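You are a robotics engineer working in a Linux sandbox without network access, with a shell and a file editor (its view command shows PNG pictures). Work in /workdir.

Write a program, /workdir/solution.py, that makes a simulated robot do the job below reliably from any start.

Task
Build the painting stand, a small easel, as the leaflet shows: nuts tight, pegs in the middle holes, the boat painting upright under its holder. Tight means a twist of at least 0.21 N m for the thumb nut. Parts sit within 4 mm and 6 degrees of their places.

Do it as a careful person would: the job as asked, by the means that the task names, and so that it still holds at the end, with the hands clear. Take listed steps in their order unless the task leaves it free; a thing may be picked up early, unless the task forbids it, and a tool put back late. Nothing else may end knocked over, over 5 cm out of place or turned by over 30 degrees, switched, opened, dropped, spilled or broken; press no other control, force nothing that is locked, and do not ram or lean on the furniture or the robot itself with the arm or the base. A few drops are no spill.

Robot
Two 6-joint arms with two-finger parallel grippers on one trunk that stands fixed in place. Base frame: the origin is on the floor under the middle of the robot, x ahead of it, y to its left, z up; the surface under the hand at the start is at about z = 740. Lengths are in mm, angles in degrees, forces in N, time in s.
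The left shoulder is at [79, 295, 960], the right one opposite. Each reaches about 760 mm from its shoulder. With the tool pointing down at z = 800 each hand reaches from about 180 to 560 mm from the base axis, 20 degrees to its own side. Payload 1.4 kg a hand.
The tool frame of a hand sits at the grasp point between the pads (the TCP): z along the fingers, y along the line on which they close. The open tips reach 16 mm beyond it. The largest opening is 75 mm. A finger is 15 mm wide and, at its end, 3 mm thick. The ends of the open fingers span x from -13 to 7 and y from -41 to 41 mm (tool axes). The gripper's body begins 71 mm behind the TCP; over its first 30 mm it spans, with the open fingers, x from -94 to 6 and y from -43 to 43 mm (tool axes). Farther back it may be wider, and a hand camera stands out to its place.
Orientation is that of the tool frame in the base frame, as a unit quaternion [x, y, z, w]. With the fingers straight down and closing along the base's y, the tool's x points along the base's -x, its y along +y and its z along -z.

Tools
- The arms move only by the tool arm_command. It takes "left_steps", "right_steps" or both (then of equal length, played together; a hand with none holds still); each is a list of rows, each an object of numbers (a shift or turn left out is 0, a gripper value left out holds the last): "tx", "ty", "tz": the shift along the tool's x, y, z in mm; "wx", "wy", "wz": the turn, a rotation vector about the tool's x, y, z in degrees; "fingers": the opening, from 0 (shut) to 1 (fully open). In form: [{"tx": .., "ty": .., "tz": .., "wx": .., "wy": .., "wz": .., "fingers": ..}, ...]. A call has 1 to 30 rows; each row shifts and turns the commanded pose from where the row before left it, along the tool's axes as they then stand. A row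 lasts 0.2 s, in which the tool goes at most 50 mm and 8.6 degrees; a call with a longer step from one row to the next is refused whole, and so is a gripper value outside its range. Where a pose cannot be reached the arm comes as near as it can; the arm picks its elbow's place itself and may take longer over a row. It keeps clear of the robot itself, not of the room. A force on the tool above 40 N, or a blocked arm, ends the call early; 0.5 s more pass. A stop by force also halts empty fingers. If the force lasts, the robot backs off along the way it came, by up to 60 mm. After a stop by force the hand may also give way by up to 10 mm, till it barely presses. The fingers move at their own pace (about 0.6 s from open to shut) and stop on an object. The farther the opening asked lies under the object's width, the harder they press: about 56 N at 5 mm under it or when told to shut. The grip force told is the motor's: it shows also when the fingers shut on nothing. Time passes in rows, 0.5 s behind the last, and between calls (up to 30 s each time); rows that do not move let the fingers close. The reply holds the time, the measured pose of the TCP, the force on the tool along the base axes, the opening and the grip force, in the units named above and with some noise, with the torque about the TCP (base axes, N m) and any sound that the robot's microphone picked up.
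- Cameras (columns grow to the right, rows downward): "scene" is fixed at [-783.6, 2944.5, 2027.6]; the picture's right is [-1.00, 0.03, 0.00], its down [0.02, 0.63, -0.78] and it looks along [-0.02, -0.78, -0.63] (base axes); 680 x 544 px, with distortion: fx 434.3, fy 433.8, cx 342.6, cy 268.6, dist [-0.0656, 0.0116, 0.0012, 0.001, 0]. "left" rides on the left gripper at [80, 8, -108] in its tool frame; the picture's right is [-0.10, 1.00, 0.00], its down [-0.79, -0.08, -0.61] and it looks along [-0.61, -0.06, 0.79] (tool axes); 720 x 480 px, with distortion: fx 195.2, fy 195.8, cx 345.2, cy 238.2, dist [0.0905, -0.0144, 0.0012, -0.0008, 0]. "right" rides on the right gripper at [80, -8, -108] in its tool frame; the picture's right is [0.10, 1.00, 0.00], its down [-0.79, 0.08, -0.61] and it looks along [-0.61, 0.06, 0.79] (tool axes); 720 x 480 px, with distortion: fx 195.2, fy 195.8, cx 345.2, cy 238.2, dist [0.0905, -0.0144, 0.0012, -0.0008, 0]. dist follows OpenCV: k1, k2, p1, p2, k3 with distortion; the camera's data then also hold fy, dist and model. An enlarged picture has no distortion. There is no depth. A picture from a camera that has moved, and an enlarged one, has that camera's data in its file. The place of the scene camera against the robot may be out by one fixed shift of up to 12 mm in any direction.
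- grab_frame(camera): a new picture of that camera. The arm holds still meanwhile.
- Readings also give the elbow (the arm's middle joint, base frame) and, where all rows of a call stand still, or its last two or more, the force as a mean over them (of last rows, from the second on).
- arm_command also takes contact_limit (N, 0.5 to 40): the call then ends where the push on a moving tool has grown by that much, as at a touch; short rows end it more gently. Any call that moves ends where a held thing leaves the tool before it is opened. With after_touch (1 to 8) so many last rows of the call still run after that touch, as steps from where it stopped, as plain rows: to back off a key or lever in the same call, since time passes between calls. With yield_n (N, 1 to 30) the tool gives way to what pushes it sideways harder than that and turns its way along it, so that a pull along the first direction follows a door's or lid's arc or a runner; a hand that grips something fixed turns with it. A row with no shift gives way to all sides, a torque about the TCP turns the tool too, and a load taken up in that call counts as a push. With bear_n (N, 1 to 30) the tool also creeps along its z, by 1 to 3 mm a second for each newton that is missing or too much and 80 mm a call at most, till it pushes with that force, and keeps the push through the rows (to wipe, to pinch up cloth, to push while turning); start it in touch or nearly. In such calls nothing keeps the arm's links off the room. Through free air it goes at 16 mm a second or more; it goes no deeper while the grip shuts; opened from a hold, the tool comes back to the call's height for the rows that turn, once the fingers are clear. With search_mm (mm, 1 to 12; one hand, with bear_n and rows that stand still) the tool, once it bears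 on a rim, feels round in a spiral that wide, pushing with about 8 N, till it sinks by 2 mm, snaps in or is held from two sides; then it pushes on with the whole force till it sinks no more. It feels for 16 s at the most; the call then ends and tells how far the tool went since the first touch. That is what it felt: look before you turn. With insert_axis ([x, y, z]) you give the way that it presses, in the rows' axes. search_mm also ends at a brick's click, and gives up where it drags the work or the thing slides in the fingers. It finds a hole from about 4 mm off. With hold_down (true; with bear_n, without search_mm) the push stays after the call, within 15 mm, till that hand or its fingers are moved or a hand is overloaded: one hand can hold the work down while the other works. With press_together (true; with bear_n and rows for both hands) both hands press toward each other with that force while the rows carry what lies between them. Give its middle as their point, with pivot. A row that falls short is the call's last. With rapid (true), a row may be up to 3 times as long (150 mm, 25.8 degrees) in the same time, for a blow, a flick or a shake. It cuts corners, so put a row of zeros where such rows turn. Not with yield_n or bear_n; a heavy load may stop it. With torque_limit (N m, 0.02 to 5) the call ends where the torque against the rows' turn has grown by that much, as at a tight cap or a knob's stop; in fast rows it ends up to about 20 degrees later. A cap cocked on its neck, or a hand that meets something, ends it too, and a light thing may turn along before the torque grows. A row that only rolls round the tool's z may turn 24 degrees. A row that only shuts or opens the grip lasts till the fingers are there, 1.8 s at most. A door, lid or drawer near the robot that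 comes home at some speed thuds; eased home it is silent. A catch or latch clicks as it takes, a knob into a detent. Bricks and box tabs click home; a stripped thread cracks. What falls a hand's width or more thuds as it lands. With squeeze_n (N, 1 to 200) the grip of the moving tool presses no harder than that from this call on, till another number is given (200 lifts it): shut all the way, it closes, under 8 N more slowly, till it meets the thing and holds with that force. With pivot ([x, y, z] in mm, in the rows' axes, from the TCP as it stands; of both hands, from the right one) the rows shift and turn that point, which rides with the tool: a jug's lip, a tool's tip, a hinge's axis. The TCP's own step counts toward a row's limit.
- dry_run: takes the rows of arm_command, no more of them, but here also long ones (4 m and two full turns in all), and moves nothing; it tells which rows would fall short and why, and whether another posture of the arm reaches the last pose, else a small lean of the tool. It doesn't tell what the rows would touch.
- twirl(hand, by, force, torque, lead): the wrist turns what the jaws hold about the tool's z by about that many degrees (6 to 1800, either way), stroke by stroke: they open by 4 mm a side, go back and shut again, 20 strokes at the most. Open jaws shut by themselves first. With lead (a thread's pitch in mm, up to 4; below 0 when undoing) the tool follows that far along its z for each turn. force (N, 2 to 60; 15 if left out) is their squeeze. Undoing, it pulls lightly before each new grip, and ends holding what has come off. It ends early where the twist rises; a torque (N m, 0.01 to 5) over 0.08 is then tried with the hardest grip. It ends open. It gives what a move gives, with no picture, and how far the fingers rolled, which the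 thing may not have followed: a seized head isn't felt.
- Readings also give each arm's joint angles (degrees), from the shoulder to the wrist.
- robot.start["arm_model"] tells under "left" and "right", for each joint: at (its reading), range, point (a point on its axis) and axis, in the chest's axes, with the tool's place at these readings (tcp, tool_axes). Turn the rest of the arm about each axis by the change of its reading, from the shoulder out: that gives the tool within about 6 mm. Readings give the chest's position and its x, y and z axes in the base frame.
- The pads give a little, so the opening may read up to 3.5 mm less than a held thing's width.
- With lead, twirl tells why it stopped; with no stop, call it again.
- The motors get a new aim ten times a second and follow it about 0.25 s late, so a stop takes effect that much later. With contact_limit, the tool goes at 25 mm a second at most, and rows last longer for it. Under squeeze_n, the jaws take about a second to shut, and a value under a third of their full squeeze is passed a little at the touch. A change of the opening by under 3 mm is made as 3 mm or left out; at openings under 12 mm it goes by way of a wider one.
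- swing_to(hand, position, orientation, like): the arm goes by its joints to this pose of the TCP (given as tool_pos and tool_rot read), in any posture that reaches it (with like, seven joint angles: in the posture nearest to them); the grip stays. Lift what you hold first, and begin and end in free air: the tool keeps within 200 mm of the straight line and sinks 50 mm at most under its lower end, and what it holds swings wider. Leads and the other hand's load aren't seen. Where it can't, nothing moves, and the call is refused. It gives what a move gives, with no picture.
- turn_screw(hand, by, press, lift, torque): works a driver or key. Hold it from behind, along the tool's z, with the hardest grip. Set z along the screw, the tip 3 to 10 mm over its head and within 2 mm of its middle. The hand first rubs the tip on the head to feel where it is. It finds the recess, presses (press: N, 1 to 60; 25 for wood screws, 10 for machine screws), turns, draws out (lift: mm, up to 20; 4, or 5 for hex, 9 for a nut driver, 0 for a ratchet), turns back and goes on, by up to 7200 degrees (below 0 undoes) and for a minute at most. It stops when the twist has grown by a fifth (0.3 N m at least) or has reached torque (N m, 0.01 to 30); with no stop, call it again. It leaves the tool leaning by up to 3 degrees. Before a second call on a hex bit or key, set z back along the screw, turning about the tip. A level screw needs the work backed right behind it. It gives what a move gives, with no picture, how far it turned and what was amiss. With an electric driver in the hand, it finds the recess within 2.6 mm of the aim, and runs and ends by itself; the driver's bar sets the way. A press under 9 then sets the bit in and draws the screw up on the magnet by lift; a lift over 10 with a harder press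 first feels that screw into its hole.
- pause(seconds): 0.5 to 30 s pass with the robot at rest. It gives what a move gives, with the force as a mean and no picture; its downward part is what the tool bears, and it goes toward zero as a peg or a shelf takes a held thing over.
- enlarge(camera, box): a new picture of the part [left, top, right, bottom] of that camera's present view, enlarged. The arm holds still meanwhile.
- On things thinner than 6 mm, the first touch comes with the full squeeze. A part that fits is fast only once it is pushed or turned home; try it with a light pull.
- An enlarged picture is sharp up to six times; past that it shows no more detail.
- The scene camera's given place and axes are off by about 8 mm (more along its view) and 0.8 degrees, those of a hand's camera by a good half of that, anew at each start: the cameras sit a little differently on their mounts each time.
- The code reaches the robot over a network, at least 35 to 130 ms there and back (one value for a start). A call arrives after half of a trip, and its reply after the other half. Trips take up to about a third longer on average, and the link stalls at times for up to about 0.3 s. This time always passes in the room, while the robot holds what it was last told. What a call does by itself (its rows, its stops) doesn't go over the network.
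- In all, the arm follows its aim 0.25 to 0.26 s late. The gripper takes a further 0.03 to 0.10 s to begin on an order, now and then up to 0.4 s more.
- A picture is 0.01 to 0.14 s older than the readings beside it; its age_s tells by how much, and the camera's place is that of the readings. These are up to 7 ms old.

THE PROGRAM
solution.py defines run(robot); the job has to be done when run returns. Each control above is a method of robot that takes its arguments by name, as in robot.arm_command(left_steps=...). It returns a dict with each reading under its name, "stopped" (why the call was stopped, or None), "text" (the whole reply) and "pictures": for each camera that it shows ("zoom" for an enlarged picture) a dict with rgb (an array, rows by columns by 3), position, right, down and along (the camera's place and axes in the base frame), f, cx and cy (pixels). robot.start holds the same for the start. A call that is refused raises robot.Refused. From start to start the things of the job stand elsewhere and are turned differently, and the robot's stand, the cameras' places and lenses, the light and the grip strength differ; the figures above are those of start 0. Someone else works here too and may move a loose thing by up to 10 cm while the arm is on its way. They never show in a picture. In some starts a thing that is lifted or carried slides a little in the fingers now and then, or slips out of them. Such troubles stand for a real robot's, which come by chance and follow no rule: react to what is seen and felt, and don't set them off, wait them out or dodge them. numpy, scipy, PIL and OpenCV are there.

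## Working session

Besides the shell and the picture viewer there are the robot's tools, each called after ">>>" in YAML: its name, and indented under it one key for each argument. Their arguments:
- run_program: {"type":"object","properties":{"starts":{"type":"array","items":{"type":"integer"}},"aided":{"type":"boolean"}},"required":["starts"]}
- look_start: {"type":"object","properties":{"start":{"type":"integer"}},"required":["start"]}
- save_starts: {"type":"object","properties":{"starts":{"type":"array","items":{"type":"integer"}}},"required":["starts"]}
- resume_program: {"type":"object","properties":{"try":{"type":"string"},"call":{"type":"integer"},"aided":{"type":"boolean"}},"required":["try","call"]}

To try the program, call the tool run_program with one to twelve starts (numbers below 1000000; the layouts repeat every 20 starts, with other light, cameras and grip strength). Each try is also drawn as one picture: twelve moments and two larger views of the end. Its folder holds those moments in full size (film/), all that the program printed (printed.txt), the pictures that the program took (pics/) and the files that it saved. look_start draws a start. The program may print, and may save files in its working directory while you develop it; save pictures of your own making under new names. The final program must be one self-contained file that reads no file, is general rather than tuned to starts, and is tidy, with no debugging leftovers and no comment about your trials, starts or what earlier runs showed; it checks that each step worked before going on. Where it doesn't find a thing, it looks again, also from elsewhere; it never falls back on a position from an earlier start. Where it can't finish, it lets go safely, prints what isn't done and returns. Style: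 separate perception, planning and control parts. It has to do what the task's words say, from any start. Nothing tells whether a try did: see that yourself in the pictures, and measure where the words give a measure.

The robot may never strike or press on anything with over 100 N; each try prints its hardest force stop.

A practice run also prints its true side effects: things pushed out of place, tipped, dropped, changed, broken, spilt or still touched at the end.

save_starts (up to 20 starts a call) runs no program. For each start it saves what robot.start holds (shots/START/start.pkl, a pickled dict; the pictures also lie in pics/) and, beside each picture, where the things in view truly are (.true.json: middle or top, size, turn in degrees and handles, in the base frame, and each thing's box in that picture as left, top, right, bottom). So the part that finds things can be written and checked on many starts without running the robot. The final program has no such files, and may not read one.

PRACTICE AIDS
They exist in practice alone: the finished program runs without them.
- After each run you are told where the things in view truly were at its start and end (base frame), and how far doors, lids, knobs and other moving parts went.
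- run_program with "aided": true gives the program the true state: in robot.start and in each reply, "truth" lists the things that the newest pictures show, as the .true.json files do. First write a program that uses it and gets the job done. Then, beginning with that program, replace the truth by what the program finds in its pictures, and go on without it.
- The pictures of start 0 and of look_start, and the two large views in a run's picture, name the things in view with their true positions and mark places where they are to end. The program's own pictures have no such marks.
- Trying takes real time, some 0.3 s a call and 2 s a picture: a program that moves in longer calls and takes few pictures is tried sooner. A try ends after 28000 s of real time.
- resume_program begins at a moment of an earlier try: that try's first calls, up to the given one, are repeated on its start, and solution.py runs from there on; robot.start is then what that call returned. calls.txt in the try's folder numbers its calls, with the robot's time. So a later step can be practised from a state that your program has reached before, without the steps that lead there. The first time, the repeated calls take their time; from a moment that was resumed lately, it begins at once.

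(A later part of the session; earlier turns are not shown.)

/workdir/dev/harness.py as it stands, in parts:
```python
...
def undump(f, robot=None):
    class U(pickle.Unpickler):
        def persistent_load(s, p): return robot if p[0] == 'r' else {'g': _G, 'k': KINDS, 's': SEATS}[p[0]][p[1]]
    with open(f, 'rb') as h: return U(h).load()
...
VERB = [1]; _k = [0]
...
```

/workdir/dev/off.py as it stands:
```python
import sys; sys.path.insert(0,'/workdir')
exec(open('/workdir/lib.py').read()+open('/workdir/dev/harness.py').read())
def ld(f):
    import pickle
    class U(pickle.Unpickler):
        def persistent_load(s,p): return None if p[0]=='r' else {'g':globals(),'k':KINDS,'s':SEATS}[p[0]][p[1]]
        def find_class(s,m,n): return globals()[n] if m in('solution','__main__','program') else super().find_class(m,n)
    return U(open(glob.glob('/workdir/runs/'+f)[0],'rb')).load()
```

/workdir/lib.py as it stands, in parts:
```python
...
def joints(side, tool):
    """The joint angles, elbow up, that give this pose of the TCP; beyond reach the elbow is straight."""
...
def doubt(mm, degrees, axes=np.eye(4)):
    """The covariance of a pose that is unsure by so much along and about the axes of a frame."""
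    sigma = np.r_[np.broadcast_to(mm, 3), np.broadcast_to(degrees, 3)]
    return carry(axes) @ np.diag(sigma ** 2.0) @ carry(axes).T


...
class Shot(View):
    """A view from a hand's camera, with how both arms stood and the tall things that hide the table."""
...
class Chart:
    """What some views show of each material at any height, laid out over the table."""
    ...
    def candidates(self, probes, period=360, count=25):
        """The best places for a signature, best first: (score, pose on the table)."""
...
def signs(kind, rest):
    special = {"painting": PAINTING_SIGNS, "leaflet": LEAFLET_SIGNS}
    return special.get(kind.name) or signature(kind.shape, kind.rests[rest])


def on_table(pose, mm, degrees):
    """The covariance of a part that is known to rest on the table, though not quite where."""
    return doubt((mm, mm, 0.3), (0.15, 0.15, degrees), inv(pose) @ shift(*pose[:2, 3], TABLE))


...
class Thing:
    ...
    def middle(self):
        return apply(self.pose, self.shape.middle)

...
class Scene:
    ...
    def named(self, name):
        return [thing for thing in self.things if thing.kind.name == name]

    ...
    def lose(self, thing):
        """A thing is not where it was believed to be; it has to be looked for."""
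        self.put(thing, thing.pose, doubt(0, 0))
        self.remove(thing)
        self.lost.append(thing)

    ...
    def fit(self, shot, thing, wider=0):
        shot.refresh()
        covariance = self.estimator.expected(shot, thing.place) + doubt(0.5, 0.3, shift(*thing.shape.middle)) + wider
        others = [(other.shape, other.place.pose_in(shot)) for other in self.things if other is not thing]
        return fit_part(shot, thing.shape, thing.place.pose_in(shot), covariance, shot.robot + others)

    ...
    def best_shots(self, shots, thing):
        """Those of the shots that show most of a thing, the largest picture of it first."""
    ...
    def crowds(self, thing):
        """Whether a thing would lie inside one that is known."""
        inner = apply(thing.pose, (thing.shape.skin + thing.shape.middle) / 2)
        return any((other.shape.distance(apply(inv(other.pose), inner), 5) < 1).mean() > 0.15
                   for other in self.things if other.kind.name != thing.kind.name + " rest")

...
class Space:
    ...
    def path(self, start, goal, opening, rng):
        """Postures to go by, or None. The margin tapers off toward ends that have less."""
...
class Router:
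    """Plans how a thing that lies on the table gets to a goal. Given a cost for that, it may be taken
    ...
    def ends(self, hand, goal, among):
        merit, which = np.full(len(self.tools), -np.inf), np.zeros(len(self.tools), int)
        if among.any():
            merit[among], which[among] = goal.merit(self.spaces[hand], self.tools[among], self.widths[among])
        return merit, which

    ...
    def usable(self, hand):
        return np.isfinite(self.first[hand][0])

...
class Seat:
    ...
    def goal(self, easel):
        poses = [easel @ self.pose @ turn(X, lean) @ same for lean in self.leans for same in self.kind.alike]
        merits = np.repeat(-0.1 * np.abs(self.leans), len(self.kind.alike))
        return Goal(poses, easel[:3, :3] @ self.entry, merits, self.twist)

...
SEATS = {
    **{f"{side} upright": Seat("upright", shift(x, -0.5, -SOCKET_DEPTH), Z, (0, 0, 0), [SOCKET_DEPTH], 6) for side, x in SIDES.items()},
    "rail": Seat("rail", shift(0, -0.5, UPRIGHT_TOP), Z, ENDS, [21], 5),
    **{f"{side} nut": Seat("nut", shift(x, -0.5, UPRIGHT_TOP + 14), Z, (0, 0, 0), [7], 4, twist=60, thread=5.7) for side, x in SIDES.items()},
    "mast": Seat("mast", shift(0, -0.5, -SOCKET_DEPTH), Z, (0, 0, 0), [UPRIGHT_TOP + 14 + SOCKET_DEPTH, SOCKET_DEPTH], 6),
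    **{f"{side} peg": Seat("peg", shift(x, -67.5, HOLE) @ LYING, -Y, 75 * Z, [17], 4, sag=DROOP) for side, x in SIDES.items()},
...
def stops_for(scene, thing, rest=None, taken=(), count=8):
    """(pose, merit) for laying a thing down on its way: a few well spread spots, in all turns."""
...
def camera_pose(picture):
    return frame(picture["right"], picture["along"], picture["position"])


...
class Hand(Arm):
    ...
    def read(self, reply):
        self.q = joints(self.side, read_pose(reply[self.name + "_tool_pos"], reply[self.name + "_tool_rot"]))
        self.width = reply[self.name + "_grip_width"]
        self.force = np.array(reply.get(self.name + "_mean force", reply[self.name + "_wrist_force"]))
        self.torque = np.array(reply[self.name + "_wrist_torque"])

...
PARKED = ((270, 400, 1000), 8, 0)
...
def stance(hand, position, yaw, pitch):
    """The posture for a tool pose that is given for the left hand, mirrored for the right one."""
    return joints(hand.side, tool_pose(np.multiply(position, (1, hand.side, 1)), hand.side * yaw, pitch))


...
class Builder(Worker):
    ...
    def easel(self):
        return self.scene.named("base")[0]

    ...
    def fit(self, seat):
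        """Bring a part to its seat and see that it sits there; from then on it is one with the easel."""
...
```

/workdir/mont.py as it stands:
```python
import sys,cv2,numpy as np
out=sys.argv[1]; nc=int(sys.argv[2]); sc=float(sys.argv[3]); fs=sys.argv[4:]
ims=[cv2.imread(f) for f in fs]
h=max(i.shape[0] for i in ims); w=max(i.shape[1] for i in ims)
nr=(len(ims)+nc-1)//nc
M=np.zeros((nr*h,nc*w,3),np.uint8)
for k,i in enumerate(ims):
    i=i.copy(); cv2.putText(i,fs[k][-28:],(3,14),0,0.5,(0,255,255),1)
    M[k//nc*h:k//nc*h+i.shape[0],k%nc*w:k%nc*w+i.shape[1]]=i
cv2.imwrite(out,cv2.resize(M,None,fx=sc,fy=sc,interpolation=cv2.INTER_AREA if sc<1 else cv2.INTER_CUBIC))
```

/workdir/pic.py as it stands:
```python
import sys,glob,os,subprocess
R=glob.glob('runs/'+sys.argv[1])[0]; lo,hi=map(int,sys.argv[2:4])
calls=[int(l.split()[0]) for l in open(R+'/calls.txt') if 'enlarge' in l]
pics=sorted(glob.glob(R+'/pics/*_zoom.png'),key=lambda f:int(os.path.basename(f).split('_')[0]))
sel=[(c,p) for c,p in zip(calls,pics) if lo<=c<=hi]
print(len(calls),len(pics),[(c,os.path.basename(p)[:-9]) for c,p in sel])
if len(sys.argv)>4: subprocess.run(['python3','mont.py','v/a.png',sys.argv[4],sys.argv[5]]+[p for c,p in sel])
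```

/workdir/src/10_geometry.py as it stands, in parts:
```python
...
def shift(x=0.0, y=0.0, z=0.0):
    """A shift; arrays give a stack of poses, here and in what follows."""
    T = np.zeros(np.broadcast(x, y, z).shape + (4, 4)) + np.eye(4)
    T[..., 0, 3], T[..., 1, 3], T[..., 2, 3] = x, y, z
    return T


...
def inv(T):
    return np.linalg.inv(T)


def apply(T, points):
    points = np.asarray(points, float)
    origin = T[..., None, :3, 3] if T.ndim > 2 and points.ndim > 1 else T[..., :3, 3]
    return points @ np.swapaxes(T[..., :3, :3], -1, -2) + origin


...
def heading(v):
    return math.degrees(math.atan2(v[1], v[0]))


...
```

```bash
cd /workdir/runs && awk '/CP right nut/{f=1} f' 046_start72/log.txt | cut -c1-170 | grep -v '^    \[' | head -40; echo ==76;  awk '/CP right nut/{f=1} f' 046_start76/log.txt | grep -v '^    \[' | cut -c1-170 | head -64
```

```text
CP right nut call=1021 t=1841
[1021] take mast left m=7.3 last=True at [257. 240. 758.] z=[  0.  -0. -10.] w=30.0 skew=0
  s133 l mast 0.88/119 [ 0.1  0.2  2.   0.   0.2 -0.1] x0 
  [1030] stopped: stopped in row 7 (left hand): the held thing left the tool; the commanded pose is now the measured one
Trouble: the mast has slipped out of the fingers
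  s134 r base 0.63/833 [ 0.9 -0.1  0.5  0.   0.1  0. ] x0 
[1035] search mast[253. 321. 786.]
  s135 l mast 0.61/193 [ 0.5  1.1  2.5 -0.  -1.1 -0.2] x2 
  s136 l mast 0.83/150 [-0.3 -0.2 -1.1 -0.1 -0.3  0.1] x2 
  s137 l mast 0.71/210 [ 1.   0.3  0.9  0.2 -0.   0. ] x2 
  s138 l mast 0.68/151 [ 3.   1.7  2.8  0.2  0.3 -0.2] x11 
  s139 l mast 0.77/112 [ 2.6  1.2 -2.  -0.1 -0.3 -0.2] x5 
[1051] take mast left m=7.2 last=True at [257. 241. 758.] z=[ -0.  -0. -10.] w=30.0 skew=0
  s140 l mast 0.89/121 [ 0.3 -0.5 -1.  -0.2 -0.2 -0. ] x1 
  s141 l mast* 0.84/77 [-0.5  0.3 -0.1 -0.3 -0.2 -0.2] x0 
  width 29.2
  [1063] stopped: stopped in row 6 (left hand): the held thing left the tool; the commanded pose is now the measured one
Trouble: the mast has slipped out of the fingers
  s142 r base 0.63/824 [-0.1 -0.   0.2  0.   0.   0. ] x0 
[1068] search mast[345. 244. 888.]
  s143 l base 0.40/359 [-1.9  0.5  0.3  0.6  0.2  0.2] mast 0.00/85 [0. 0. 0. 0. 0. 0.] mast 0.00/85 [-1.1  0.   0.1  0.   0.2 -0. ] x2 NO
  s144 r base 0.56/548 [ 1.9 -1.4  0.6  0.4  0.4 -0.1] mast 0.01/108 [-0.4  0.3 -0.  -0.2 -0.1  0.2] mast 0.12/117 [19.  -6.7  0.  -0.4 -2.  -0.2] x2 NO
  s145 r base 0.47/684 [ 0.4  0.7  0.4 -0.4 -0.4 -0. ] mast 0.06/77 [ 3.7 -3.3 -0.3  0.1  0.7 -0.2] mast 0.21/107 [  2.2 -12.    6.3   3.6   1.1  -1.9] x5 NO
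  s146 r base 0.56/551 [ 0.7  0.6 -0.1  0.2  0.2 -0.1] mast 0.01/108 [-0.4  0.4 -0.  -0.3 -0.4  0.1] mast 0.06/113 [10.  -2.6 -0.3  0.8  3.2 -0.2] x3 NO
Trouble: the mast does not show on the easel
  s147 r base 0.63/809 [-0.9  0.6 -0.5 -0.4 -0.3  0.1] x3 
[1127] search mast[377. -11. 921.]
  s148 l base 0.37/339 [ 0.5 -1.3 -0.2 -0.   0.   0.1] mast 0.00/86 [-0.6  0.   0.   0.  -0.  -0. ] mast 0.00/86 [-1.3  0.1  0.   0.  -0.2 -0. ] x0 NO
  s149 r base 0.56/548 [ 0.9 -0.7  0.2  0.3  0.3 -0. ] mast 0.01/109 [-0.6  0.4 -0.  -0.3 -0.4  0.1] mast 0.13/117 [19.7 -6.3 -0.1 -0.9 -1.9  0.3] x1 NO
  s150 r base 0.47/688 [ 1.2  1.6  0.  -0.2 -0.3 -0.2] mast 0.08/77 [ 3.  -3.8 -0.1 -0.2  0.  -0. ] mast 0.08/76 [ 3.8 -3.5 -0.  -0.3 -0.2 -0.4] x5 NO
  s151 r base 0.56/547 [ 0.2 -0.2 -0.   0.2  0.1 -0. ] mast 0.01/111 [-0.3  0.4 -0.  -0.4 -0.7  0.1] mast 0.11/118 [18.1 -6.7 -0.1 -0.4 -2.1  0.1] x1 NO
Trouble: the mast does not show on the easel
  s152 r base 0.63/823 [-0.5  1.  -0.3 -0.4 -0.2 -0.1] x2 
[1192] search mast[377. -10. 921.]
  s153 l base 0.42/353 [-0.1 -1.2 -0.2  0.2 -0.   0.1] mast 0.00/83 [ 0.  0.  0.  0. -0. -0.] mast 0.00/83 [-2.2 -0.4  0.   0.   0.1 -0. ] x0 NO
  s154 r base 0.55/542 [ 1.  -1.2  0.1  0.2  0.2  0.1] mast 0.01/109 [-0.7  0.3 -0.  -0.2 -0.2  0. ] mast 0.11/117 [20.  -7.  -0.1 -0.7 -2.2  0. ] x1 NO
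  s155 r base 0.48/684 [-0.2 -0.   0.  -0.2 -0.2  0.1] mast 0.08/77 [ 3.5 -5.3 -0.   0.3  0.  -0.8] mast 0.23/104 [  3.6 -12.7   6.1   4.5   0.6  -1.2] x1 NO
  s156 r base 0.55/548 [ 0.3  0.   0.1  0.2  0.1 -0. ] mast 0.01/108 [-0.2  0.3 -0.  -0.3 -0.5 -0. ] mast 0.11/117 [18.4 -7.3 -0.1 -0.5 -2.1 -0.2] x1 NO
Trouble: the mast does not show on the easel
  s157 r base 0.63/811 [-0.9  0.4 -0.3 -0.3 -0.2 -0. ] x2 
==76
CP right nut call=903 t=1586
[903] take mast left m=7.5 last=True at [187. 524. 759.] z=[  0.   0. -10.] w=30.0 skew=0
  s102 l mast 0.93/97 [-1.4  0.2  0.4  0.   0.1  0. ] x0 
  s103 l mast* 0.76/34 [ 0.2  1.   1.4  0.7 -0.1 -0.4] x0 
  width 29.1
  s104 l mast* 0.82/23 [-0.1  1.6  1.3  0.2  0.1 -0.2] x0 
  s105 l base 0.00/0 [ 0. -0. -0.  0.  0. -0.] mast* 0.85/66 [-0.2  0.1  0.6 -0.5  0.2 -0.1] x1 NO
  s106 r base 0.53/640 [ 2.1  0.6  0.9  0.4 -0.3  0.2] mast* 0.58/117 [-3.9  1.5 -1.4  0.4 -0.2  0.4] x4 
  s107 r base 0.54/859 [-0.4  0.7 -0.8  0.  -0.1  0.1] mast* 0.33/120 [ 0.1 -1.7 -0.1 -0.1 -0.2 -0.3] mast* 0.34/122 [-0.7 -2.3 -1.2 -0.1 -0.3 -0.6] x2 NO
  s108 r base 0.45/356 [-0.2 -0.7 -0.5 -0.  -0.1  0. ] mast* 0.76/87 [ 0.1 -2.1  0.7 -0.1 -0.   0.2] x8 
  s109 l mast* 0.84/23 [ 0.1  1.6  1.   0.5  0.1 -0. ] x0 
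  s110 l base 0.53/65 [ 0.6  2.  -2.9  0.3 -0.2 -0.6] mast* 0.87/64 [-0.  -0.5  0.3 -0.6  0.1 -0.1] x2 
  pushed 50.5 
  s111 l base 0.54/65 [ 0.4  1.6 -0.6  0.  -0.2 -0.6] mast* 0.87/65 [-0.  -0.1  0.4 -0.2  0.1 -0. ] x0 
  s112 r base 0.52/760 [-0.2 -0.3  1.  -0.   0.1  0. ] mast* 0.41/118 [-0.1  1.6 -1.9  0.1 -0.2  0. ] x2 
  s113 r base 0.54/503 [-0.7  0.3  0.6 -0.1  0.  -0.1] mast* 0.40/112 [-3.2 -1.1 -0.3 -0.1 -0.2 -0.3] x3 
  s114 l mast* 0.78/45 [-0.3 -2.2  0.8 -0.9  0.2 -0.1] x0 
  s115 l base 0.48/375 [-2.  -3.1  0.1 -1.   0.5  0.1] mast* 0.78/46 [-0.1 -0.3  0.5 -0.3  0.1 -0.1] x6 
  pushed -0.7 
  s116 l base 0.45/343 [-1.5  0.2 -0.  -0.  -0.  -0.2] mast 0.83/68 [-0.2  0.6  1.1 -0.8 -0.   0.1] x1 
result mast [ 1.4 -0.7  0.6] [-0.5 -0.1  0.3]
CP mast call=992 t=1712
[992] take peg right m=7.8 last=False at [ 292. -243.  770.] z=[  0.   0. -10.] w=20.0 skew=0
  s117 r peg 0.60/109 [ 1.   2.8  2.2 -0.6 -0.2  0. ] x5 
  s118 r peg* 0.57/121 [-0.9  0.5  1.3  0.3 -1.4  0.1] x2 
  width 18.6
  s119 r peg* 0.47/122 [-0.   1.3  1.1  0.5  0.2  0.1] x1 
  s120 r peg 0.51/125 [ 1.9  1.8 -0.7 -0.6 -1.2 -0.1] x3 
  colours 0.39
[1010] take peg right m=6.2 last=True at [ 396. -402.  759.] z=[-0.  6. -8.] w=12.2 skew=0
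  s121 r peg 0.67/147 [-1.1 -0.7 -3.5 -1.1  0.4 -0. ] x5 
  colours 0.66
Trouble: the grip on the peg is amiss
  s122 l base 0.65/778 [3.5 1.9 0.5 0.  0.2 0. ] x2 
[1024] take peg right m=6.6 last=True at [ 395. -405.  760.] z=[-0.  6. -8.] w=12.2 skew=0
  s123 r peg 0.63/131 [-4.8 -0.1  0.4 -0.8  2.6  0.3] x7 
  colours 0.64
Trouble: the grip on the peg is amiss
  s124 l base 0.67/777 [-0.2 -0.2 -0.4 -0.1  0.   0. ] x0 
[1038] take peg right m=6.6 last=True at [ 389. -404.  760.] z=[ 0.  6. -8.] w=12.2 skew=0
  s125 r peg 0.63/144 [-0.4 -0.2  0.4 -0.5  1.8  0.2] x2 
  colours 0.62
Trouble: the grip on the peg is amiss
  s126 l base 0.66/780 [-0.6  0.1  0.3  0.1  0.   0.1] x0 
[1053] take peg right m=6.6 last=True at [ 388. -404.  760.] z=[ 0.  6. -8.] w=12.2 skew=0
  s127 r peg 0.62/146 [-1.5 -0.4  0.3 -0.4 -0.9 -0.1] x1 
  colours 0.64
Trouble: the grip on the peg is amiss
  s128 l base 0.66/777 [-0.2  0.1  0.1  0.   0.   0. ] x0 
[1069] take peg right m=6.6 last=True at [ 387. -403.  761.] z=[ 0.  6. -8.] w=12.2 skew=0
  s129 r peg 0.63/145 [-0.5 -0.1 -0.1 -0.2  0.7  0.1] x0 
  colours 0.63
Trouble: the grip on the peg is amiss
  s130 l base 0.66/779 [ 0.2 -0.   0.2  0.  -0.  -0.1] x0 
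[1083] take peg right m=6.6 last=True at [ 386. -403.  761.] z=[ 0.  5. -8.] w=12.2 skew=0
  s131 r peg 0.63/143 [ 0.6  0.2  0.7 -0.3 -0.5 -0.1] x0 
  colours 0.62
Trouble: the grip on the peg is amiss
  s132 l base 0.67/774 [-0.2 -0.2 -0.1 -0.   0.   0.1] x0 
[1098] take peg right m=6.6 last=True at [ 387. -402.  760.] z=[ 0.  5. -8.] w=12.2 skew=0
  s133 r peg 0.62/144 [-0.2 -0.3  0.2 -0.1  0.1 -0. ] x0 
  colours 0.62
Trouble: the grip on the peg is amiss
NOT DONE left peg
```

```bash
cd /workdir && cat src/46_find.py; python3 pic.py 046_start72 1068 1100; python3 mont.py v/a.png 3 0.6 runs/046_start76/s125.jpg runs/046_start76/s121.jpg $(ls runs/046_start72/pics/*_zoom.png | sort -t/ -k4 -n | tail -17 | head -4)
```

```text
# =============================================================================
# Perception: finding parts anywhere on the table
# =============================================================================

def materials(view, bodies):
    """How likely each pixel is to show each material, judged against the table's colour;
    "open" is where these (shape, pose) bodies do not hide the view."""
    tones = cv2.GaussianBlur(view.tones, (0, 0), 1.0)
    coarse = tones[2::4, 2::4]
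    pixels = np.dstack(np.meshgrid(np.arange(coarse.shape[1]), np.arange(coarse.shape[0]))) * 4 + 2
    hidden = np.isfinite(trace(bodies, view.pose[:3, 3], view.rays(pixels))[0]).reshape(coarse.shape[:2])
    yellow = coarse[..., 1] + coarse[..., 2] / 2
    table = np.median(coarse[yellow > np.percentile(yellow, 92) - 0.4], axis=0)
    odds = {}
    for name in ("wood", "dark", "brass", "table", "paper", "sea"):
        miss = (tones - table - np.subtract(TONES[name], TONES["table"]).astype(np.float32)) / SPREAD_OF_TONES
        odds[name] = (1 + (miss * miss).sum(2) / 4) ** -4
    total = sum(odds.values())
    shown = ~ndimage.binary_dilation(hidden, iterations=2)
    odds["timber"] = odds["wood"] + odds["dark"]
    return {"open": cv2.resize(shown.astype(np.float32), tuple(view.size)), **{name: odds[name] / total for name in odds}}


def signature(shape, rest):
    """Groups of probes (material, height, points, inside) that tell a resting part from above."""
    corners = apply(rest, shape.corners)[:, :2]
    middle, half = (corners.max(0) + corners.min(0)) / 2, np.ptp(corners, axis=0) / 2
    grid = middle + np.dstack(np.meshgrid(*(np.arange(-(h // 2) - 6, h // 2 + 7) * 2 for h in half), indexing="ij"))
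    eye = np.r_[middle, 1e5]
    share, solid, _ = shape.cast(apply(inv(rest), eye), (np.c_[grid.reshape(-1, 2), np.zeros(grid.size // 2)] - eye) @ rest[:3, :3])
    hit = np.isfinite(share).reshape(grid.shape[:2])
    height = np.where(hit, 1e5 * (1 - share.reshape(hit.shape)), 0)
    tone = np.array([body.tone for body in shape.solids], object)[solid].reshape(hit.shape)
    pale = "timber" if (tone[hit] == "dark").any() else "brass" if (tone[hit] == "brass").any() else "wood"
    apart, nearest = ndimage.distance_transform_edt(~hit, 2, return_indices=True)
    level = np.round(height[tuple(nearest)] / 5) * 5
    inner = hit & (tone != "steel") & (ndimage.maximum_filter(height, 3) - ndimage.minimum_filter(height, 3) < 6)
    zone = np.trunc((grid - middle) / (half - np.minimum(12, half / 2.5))).clip(-1, 1)
    zone = np.where(half > 20, zone, zone * ~hit[..., None])
    groups = {}
    for cell in zip(*np.nonzero(inner | (np.abs(apart - 7) < 1.5))):
        material = "dark" if hit[cell] and tone[cell] == "dark" else pale
        if hit[cell] or np.abs(zone[cell]).sum() < 2 or half.min() > 20:
            groups.setdefault((material, level[cell], bool(hit[cell]), *zone[cell]), []).append(grid[cell])
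    return [(material, z, np.array(points)[np.linspace(0, len(points) - 1, 2 + min(len(points) // 30, 4)).astype(int)], inside)
            for (material, z, inside, *_), points in groups.items() if len(points) > 3]


def agreement(probes, shares):
    """One score from how well each group of probes is borne out; the worst groups count most."""
    lacks = [[1 / (0.1 + share) for probe, share in zip(probes, shares) if probe[3] == inside] for inside in (True, False)]
    return math.prod(len(lack) / sum(lack) - 0.1 for lack in lacks)


class Chart:
    """What some views show of each material at any height, laid out over the table."""

    PITCH = 3.0

    def __init__(self, views, low=(90, -660), high=(930, 720), unseen=0.3):
        self.views, self.low, self.unseen = views, np.array(low, float), unseen
        for view in views:
            view.refresh()
        self.grid = np.dstack(np.meshgrid(*(np.arange(a, b, self.PITCH) for a, b in zip(low, high)), indexing="ij"))
        self.levels, self.layers = {}, {}

    def level(self, view, z):
        """The pixels in which a view shows the cells at this height, and how well."""
        if (view, z) not in self.levels:
            points = np.dstack([self.grid, np.full(self.grid.shape[:2], TABLE + z)])
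            pixels = view.project(points).astype(np.float32)
            rays = view.pose[:3, 3] - points
            weight = 400 ** 2 * np.maximum(rays[..., 2], 60) / np.linalg.norm(rays, axis=2) ** 3
            self.levels[view, z] = pixels, cv2.remap(view.materials["open"], pixels, None, cv2.INTER_LINEAR) * weight
        return self.levels[view, z]

    def layer(self, material, z, inside=True):
        """How likely each cell is to hold this material at that height or, not inside, to be clear of it."""
        if (material, z, inside) not in self.layers:
            total, weights = self.unseen * 0.03, 0.03
            for view in self.views:
                pixels, weight = self.level(view, z)
                seen = cv2.remap(view.materials[material], pixels, None, cv2.INTER_LINEAR)
                if not inside:
                    below, known = self.level(view, 0)
                    seen = 1 - np.minimum(seen, cv2.remap(view.materials[material], below, None, cv2.INTER_LINEAR) + (known == 0))
                total, weights = total + seen * weight, weights + weight
            self.layers[material, z, inside] = (total / weights).astype(np.float32)
        return self.layers[material, z, inside]

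    def score(self, probes, spot):
        """How well a signature is borne out at one pose on the table."""
        return agreement(probes, [
            ndimage.map_coordinates(self.layer(material, z, inside), ((points @ spot[:2, :2].T + spot[:2, 3] - self.low) / self.PITCH).T,
                                    order=1, mode="nearest").mean() for material, z, points, inside in probes])

    def candidates(self, probes, period=360, count=25):
        """The best places for a signature, best first: (score, pose on the table)."""
        radius = max(np.linalg.norm(points, axis=1).max() for _, _, points, _ in probes)
        pad, (rows, cols) = int(radius / self.PITCH) + 2, self.grid.shape[:2]
        layers = [np.pad(self.layer(material, z, inside), pad, constant_values=0.3) for material, z, _, inside in probes]
        yaws = np.linspace(0, period, math.ceil(period / np.clip(600 / radius, 4, 15)), endpoint=False)
        scores = np.zeros((len(yaws), rows, cols), np.float32)
        for score, yaw in zip(scores, yaws):
            groups = [np.round(points @ turn(Z, yaw)[:2, :2].T / self.PITCH).astype(int) + pad for _, _, points, _ in probes]
            score[:] = agreement(probes, [sum(layer[i:i + rows, j:j + cols] for i, j in cells) / len(cells)
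                                          for layer, cells in zip(layers, groups)])
        found = []
        for _ in range(count):
            k, i, j = np.unravel_index(scores.argmax(), scores.shape)
            found.append((float(scores[k, i, j]), shift(*self.grid[i, j], TABLE) @ turn(Z, yaws[k])))
            n = int(np.clip(radius / 3, 15, 33) / self.PITCH)
            scores[np.abs(wrap(yaws - yaws[k], period)) < 45, max(i - n, 0):i + n + 1, max(j - n, 0):j + n + 1] = 0
        return found
273 273 [(1068, '1134'), (1071, '1137'), (1073, '1139'), (1076, '1142'), (1078, '1144'), (1080, '1146'), (1082, '1148'), (1084, '1150'), (1086, '1152'), (1088, '1154'), (1090, '1156'), (1092, '1158'), (1095, '1161'), (1097, '1164'), (1100, '1167')]
```

View /workdir/v/a.png

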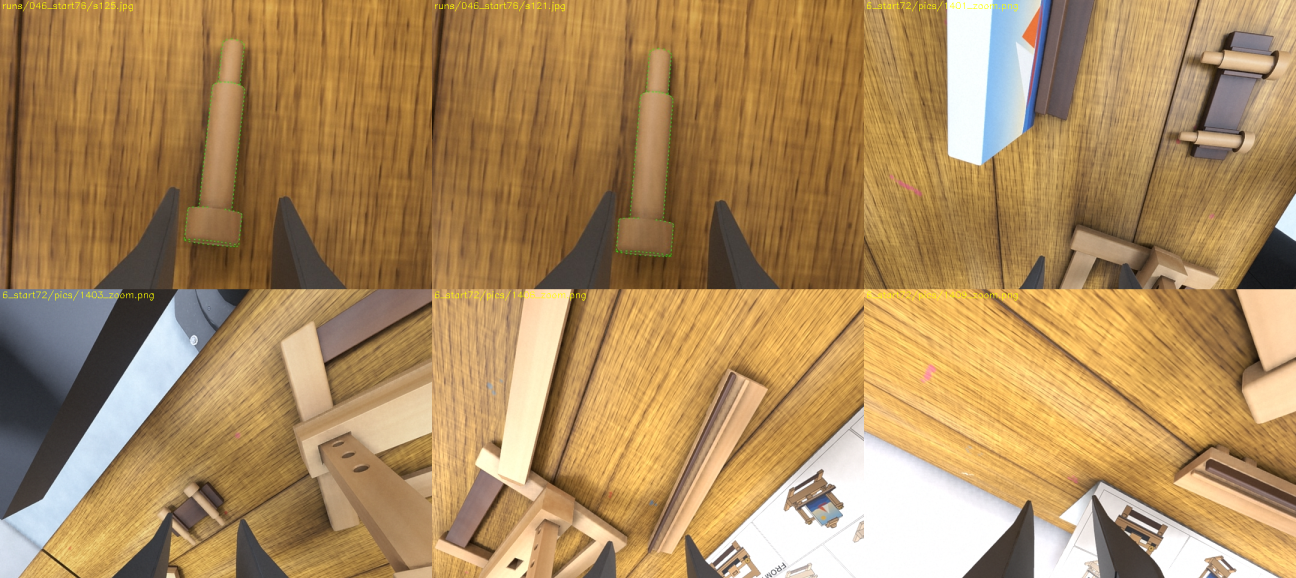

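```bash
cd /workdir/dev && cat >> off.py <<'EOF'
import json,re
from PIL import Image
def shot_of(hand,p,width=None):
    d=json.load(open(p[:-3]+'json')); d['rgb']=np.array(Image.open(p).convert('RGB'))
    hand.q=joints(hand.side,camera_pose(d)@inv(hand.seat)); hand.width=width or hand.width
    return Shot(d,hand,(hand,hand.other))
def cp_of(run,name):
    for f in glob.glob(f'/workdir/runs/{run}/cp_*'):
        w,n,nm=undump(f)
        if nm==name:
            for t in w.scene.things: t.__dict__.setdefault('unmoved',False); t.__dict__.setdefault('failed',[])
            return w
def pics_of(run,lo,hi):
    R='/workdir/runs/'+run
    calls=[int(l.split()[0]) for l in open(R+'/calls.txt') if 'enlarge' in l]
    pics=sorted(glob.glob(R+'/pics/*_zoom.png'),key=lambda f:int(os.path.basename(f).split('_')[0]))
    return [p for c,p in zip(calls,pics) if lo<=c<=hi]
EOF
cat > q3.py <<'EOF'
exec(open('off.py').read())
w=cp_of('046_start72','right nut'); VERB[0]=0
mast=w.scene.named('mast')[0]; w.scene.lose(mast)
for h in w.hands: h.q=stance(h,*PARKED)
shots=[]
for p in pics_of('046_start72',1069,1086):
    s=shot_of(w.hands[0],p,30); s.blinds=[(t.shape,t.pose) for t in w.scene.things if t.height]; shots.append(s); print(s.pose[:3,3],s.pose[:3,2])
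for n in (2,4,7):
  ch=Chart(shots[:n])
  for sc,pose in ch.candidates(signs(mast.kind,0),180,4):
    t=Thing(mast.kind,pose@mast.kind.rests[0],on_table(pose,3,4)); bs=w.scene.best_shots(ch.views,t)
    print(n,round(sc,2),t.middle,round(heading(pose[:3,0])),w.scene.crowds(t),[round(w.scene.fit(s,t).found,2) for s in bs[:2]],[(round(f.found,2),apply(f.pose,t.shape.middle),f.pose[2,2].round(2)) for f in [w.scene.fit(s,t,doubt((4,8,8),(4,2,3),shift(*t.shape.middle))) for s in bs[:2]]])
w=cp_of('046_start72','right upright')
print(w.easel.pose[:2,3],heading(w.easel.pose[:3,0]),[(t.kind.name,*t.middle[:2].round()) for t in w.scene.things])
rail=w.scene.named('rail')[0]; R=Router(w.scene,w.hands,rail); goal=SEATS['rail'].goal(w.easel.pose)
for h in w.hands:
    m,which=R.ends(h,goal,R.every); ok=np.isfinite(m); T=goal.poses[which[ok]]@R.tools[ok]
    print(h.name,'usable',R.usable(h).sum(),'ends',ok.sum(),np.unique(np.round(np.c_[R.tools[ok][:,:3,2],R.widths[ok]/10],1),axis=0).tolist()[:30])
    u=R.usable(h); print('  first',np.unique(np.round(np.c_[R.tools[u][:,:3,2],R.widths[u]/10],1),axis=0).tolist())
st=stops_for(w.scene,rail); print([(*p[:2,3].round(),round(heading(p[:3,0])),round(m,1)) for p,m in st])
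EOF
OMP_NUM_THREADS=1 python3 q3.py | sed 's/np.float64//g'
```

```text
[ 344.5  266.  1065.1] [ 0.1  0.4 -0.9]
[200.2  92.6 985.8] [ 0.7  0.5 -0.5]
[321.8 266.8 985. ] [-0.4 -0.3 -0.9]
[491.2 361.  959.6] [-0.3 -0.7 -0.7]
[ 288.8  466.7 1060.6] [ 0.3 -0.3 -0.9]
[326.2  18.1 984.6] [-0.4 -0.3 -0.9]
[ 460.6  458.3 1064. ] [-0.1 -0.4 -0.9]
[293.3 103.7 995.8] [ 0.3 -0.7 -0.6]
2 0.47 [438. 303. 746.] 52 False [0.06, 0.08] [(0.06, array([437.8, 306.2, 746.5]), (0.02)), (0.07, array([435.2, 306.7, 751.2]), (-0.01))]
2 0.44 [327. 411. 746.] 4 False [0.23] [(0.26, array([325.3, 399.3, 748. ]), (0.0))]
2 0.38 [525. 408. 746.] 176 True [0.07, 0.12] [(0.11, array([528.6, 408.7, 757.3]), (-0.02)), (0.14, array([530.6, 405.9, 754.1]), (0.01))]
2 0.35 [333. 267. 746.] 4 False [0.47, 0.6] [(0.64, array([328.8, 269.8, 753.1]), (-0.08)), (0.87, array([328.3, 261. , 759.9]), (-0.08))]
4 0.46 [315. 411. 746.] 8 False [0.09] [(0.23, array([320. , 403.7, 755.2]), (0.06))]
4 0.43 [444. 207. 746.] 60 False [0.07, 0.04] [(0.06, array([440.6, 209.9, 748.1]), (-0.02)), (0.06, array([448.4, 206. , 745.8]), (-0.0))]
4 0.42 [444. 162. 746.] 60 False [0.08, 0.06] [(0.09, array([443.1, 167.5, 750.1]), (0.0)), (0.09, array([453. , 157.6, 748.9]), (0.03))]
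4 0.42 [432. 312. 746.] 52 False [0.04, 0.05] [(0.03, array([432. , 312. , 743.6]), (-0.0)), (0.06, array([431.3, 312.3, 743. ]), (0.02))]
7 0.42 [444. 207. 746.] 60 False [0.07, 0.04] [(0.06, array([440.6, 209.9, 748.1]), (-0.02)), (0.06, array([448.4, 206. , 745.8]), (-0.0))]
7 0.42 [444. 162. 746.] 60 False [0.08, 0.06] [(0.09, array([443.1, 167.5, 750.1]), (0.0)), (0.09, array([453. , 157.6, 748.9]), (0.03))]
7 0.41 [435. 318. 746.] 52 False [0.03, 0.07] [(0.03, array([435. , 317.9, 745.7]), (-0.01)), (0.06, array([433.8, 318.4, 747.2]), (-0.01))]
7 0.4 [438. 279. 746.] 56 False [0.07, 0.05] [(0.06, array([437.1, 280.2, 743. ]), (-0.01)), (0.05, array([442.9, 277.3, 746.4]), (0.01))]
[369.4 -10.3] -103.962412745502 [('base', (371.0), (-11.0)), ('leaflet', (744.0), (263.0)), ('painting', (500.0), (-316.0)), ('painting rest', (498.0), (-316.0)), ('mast', (254.0), (318.0)), ('rail', (448.0), (270.0)), ('ledge', (537.0), (259.0)), ('peg rest', (312.0), (-294.0)), ('peg', (317.0), (-263.0)), ('peg', (318.0), (-324.0)), ('holder', (382.0), (-434.0)), ('nut', (234.0), (30.0)), ('nut', (266.0), (-198.0))]
left usable 127 ends 462 [[-0.9, -0.5, 0.0, 1.4], [-0.9, -0.3, 0.0, 1.4], [-0.9, 0.0, -0.5, 2.4], [-0.9, 0.0, -0.3, 2.4], [-0.8, -0.6, -0.0, 1.4], [-0.6, -0.8, 0.0, 1.4], [-0.5, -0.9, 0.0, 1.4], [-0.5, 0.9, 0.0, 1.4], [-0.3, -0.9, 0.0, 1.4], [-0.3, 0.9, 0.0, 1.4], [-0.2, -1.0, -0.0, 1.4], [-0.2, 1.0, 0.0, 1.4], [-0.0, -1.0, -0.0, 1.4], [0.0, 1.0, 0.0, 1.4], [0.2, -1.0, 0.0, 1.4], [0.2, 1.0, 0.0, 1.4], [0.3, -0.9, 0.0, 1.4], [0.3, 0.9, 0.0, 1.4], [0.5, -0.9, 0.0, 1.4], [0.5, 0.9, -0.0, 1.4], [0.6, 0.8, 0.0, 1.4], [0.8, 0.6, 0.0, 1.4], [0.9, -0.0, -0.5, 2.4], [0.9, -0.0, -0.3, 2.4], [0.9, 0.3, -0.0, 1.4], [0.9, 0.5, 0.0, 1.4]]
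  first [[-0.6, 0.0, -0.8, 2.4], [-0.5, 0.0, -0.9, 2.4], [-0.3, 0.0, -0.9, 2.4], [-0.2, 0.0, -1.0, 2.4], [-0.0, 0.0, -1.0, 2.4], [0.2, -0.0, -1.0, 2.4], [0.3, -0.0, -0.9, 2.4], [0.5, -0.0, -0.9, 2.4], [0.6, -0.0, -0.8, 2.4]]
right usable 0 ends 424 [[-1.0, 0.0, -0.2, 2.4], [-1.0, 0.0, 0.0, 2.4], [-0.9, 0.0, -0.5, 2.4], [-0.9, 0.0, -0.3, 2.4], [-0.9, 0.3, 0.0, 1.4], [-0.9, 0.5, -0.0, 1.4], [-0.8, 0.0, -0.6, 2.4], [-0.8, 0.6, -0.0, 1.4], [-0.6, 0.0, -0.8, 2.4], [-0.6, 0.8, -0.0, 1.4], [-0.5, 0.0, -0.9, 2.4], [-0.5, 0.9, 0.0, 1.4], [-0.3, 0.0, -0.9, 2.4], [-0.3, 0.9, -0.0, 1.4], [-0.2, -1.0, -0.0, 1.4], [-0.2, 1.0, 0.0, 1.4], [-0.0, -1.0, -0.0, 1.4], [0.0, 1.0, -0.0, 1.4], [0.2, -1.0, -0.0, 1.4], [0.2, 1.0, 0.0, 1.4], [0.3, -0.9, 0.0, 1.4], [0.3, -0.0, -0.9, 2.4], [0.5, -0.9, -0.0, 1.4], [0.5, -0.0, -0.9, 2.4], [0.6, -0.8, 0.0, 1.4], [0.6, -0.0, -0.8, 2.4], [0.8, -0.6, -0.0, 1.4], [0.8, -0.0, -0.6, 2.4], [0.9, -0.5, -0.0, 1.4], [0.9, -0.3, -0.0, 1.4]]
  first []
[((394.0), (340.0), 90, (2.4)), ((394.0), (300.0), 120, (2.0)), ((394.0), (340.0), 60, (1.7)), ((430.0), (420.0), 30, (1.3)), ((430.0), (460.0), 0, (0.9)), ((358.0), (420.0), 120, (0.9)), ((502.0), (-180.0), 30, (0.5)), ((538.0), (-460.0), 30, (0.5)), ((286.0), (-460.0), 120, (0.3)), ((538.0), (-100.0), 60, (0.2)), ((394.0), (460.0), 60, (0.2)), ((538.0), (-100.0), 90, (0.0)), ((538.0), (-460.0), 60, (-0.1)), ((358.0), (460.0), 150, (-0.1)), ((502.0), (460.0), 150, (-0.3)), ((538.0), (460.0), 30, (-0.4)), ((538.0), (460.0), 120, (-0.7))]
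```

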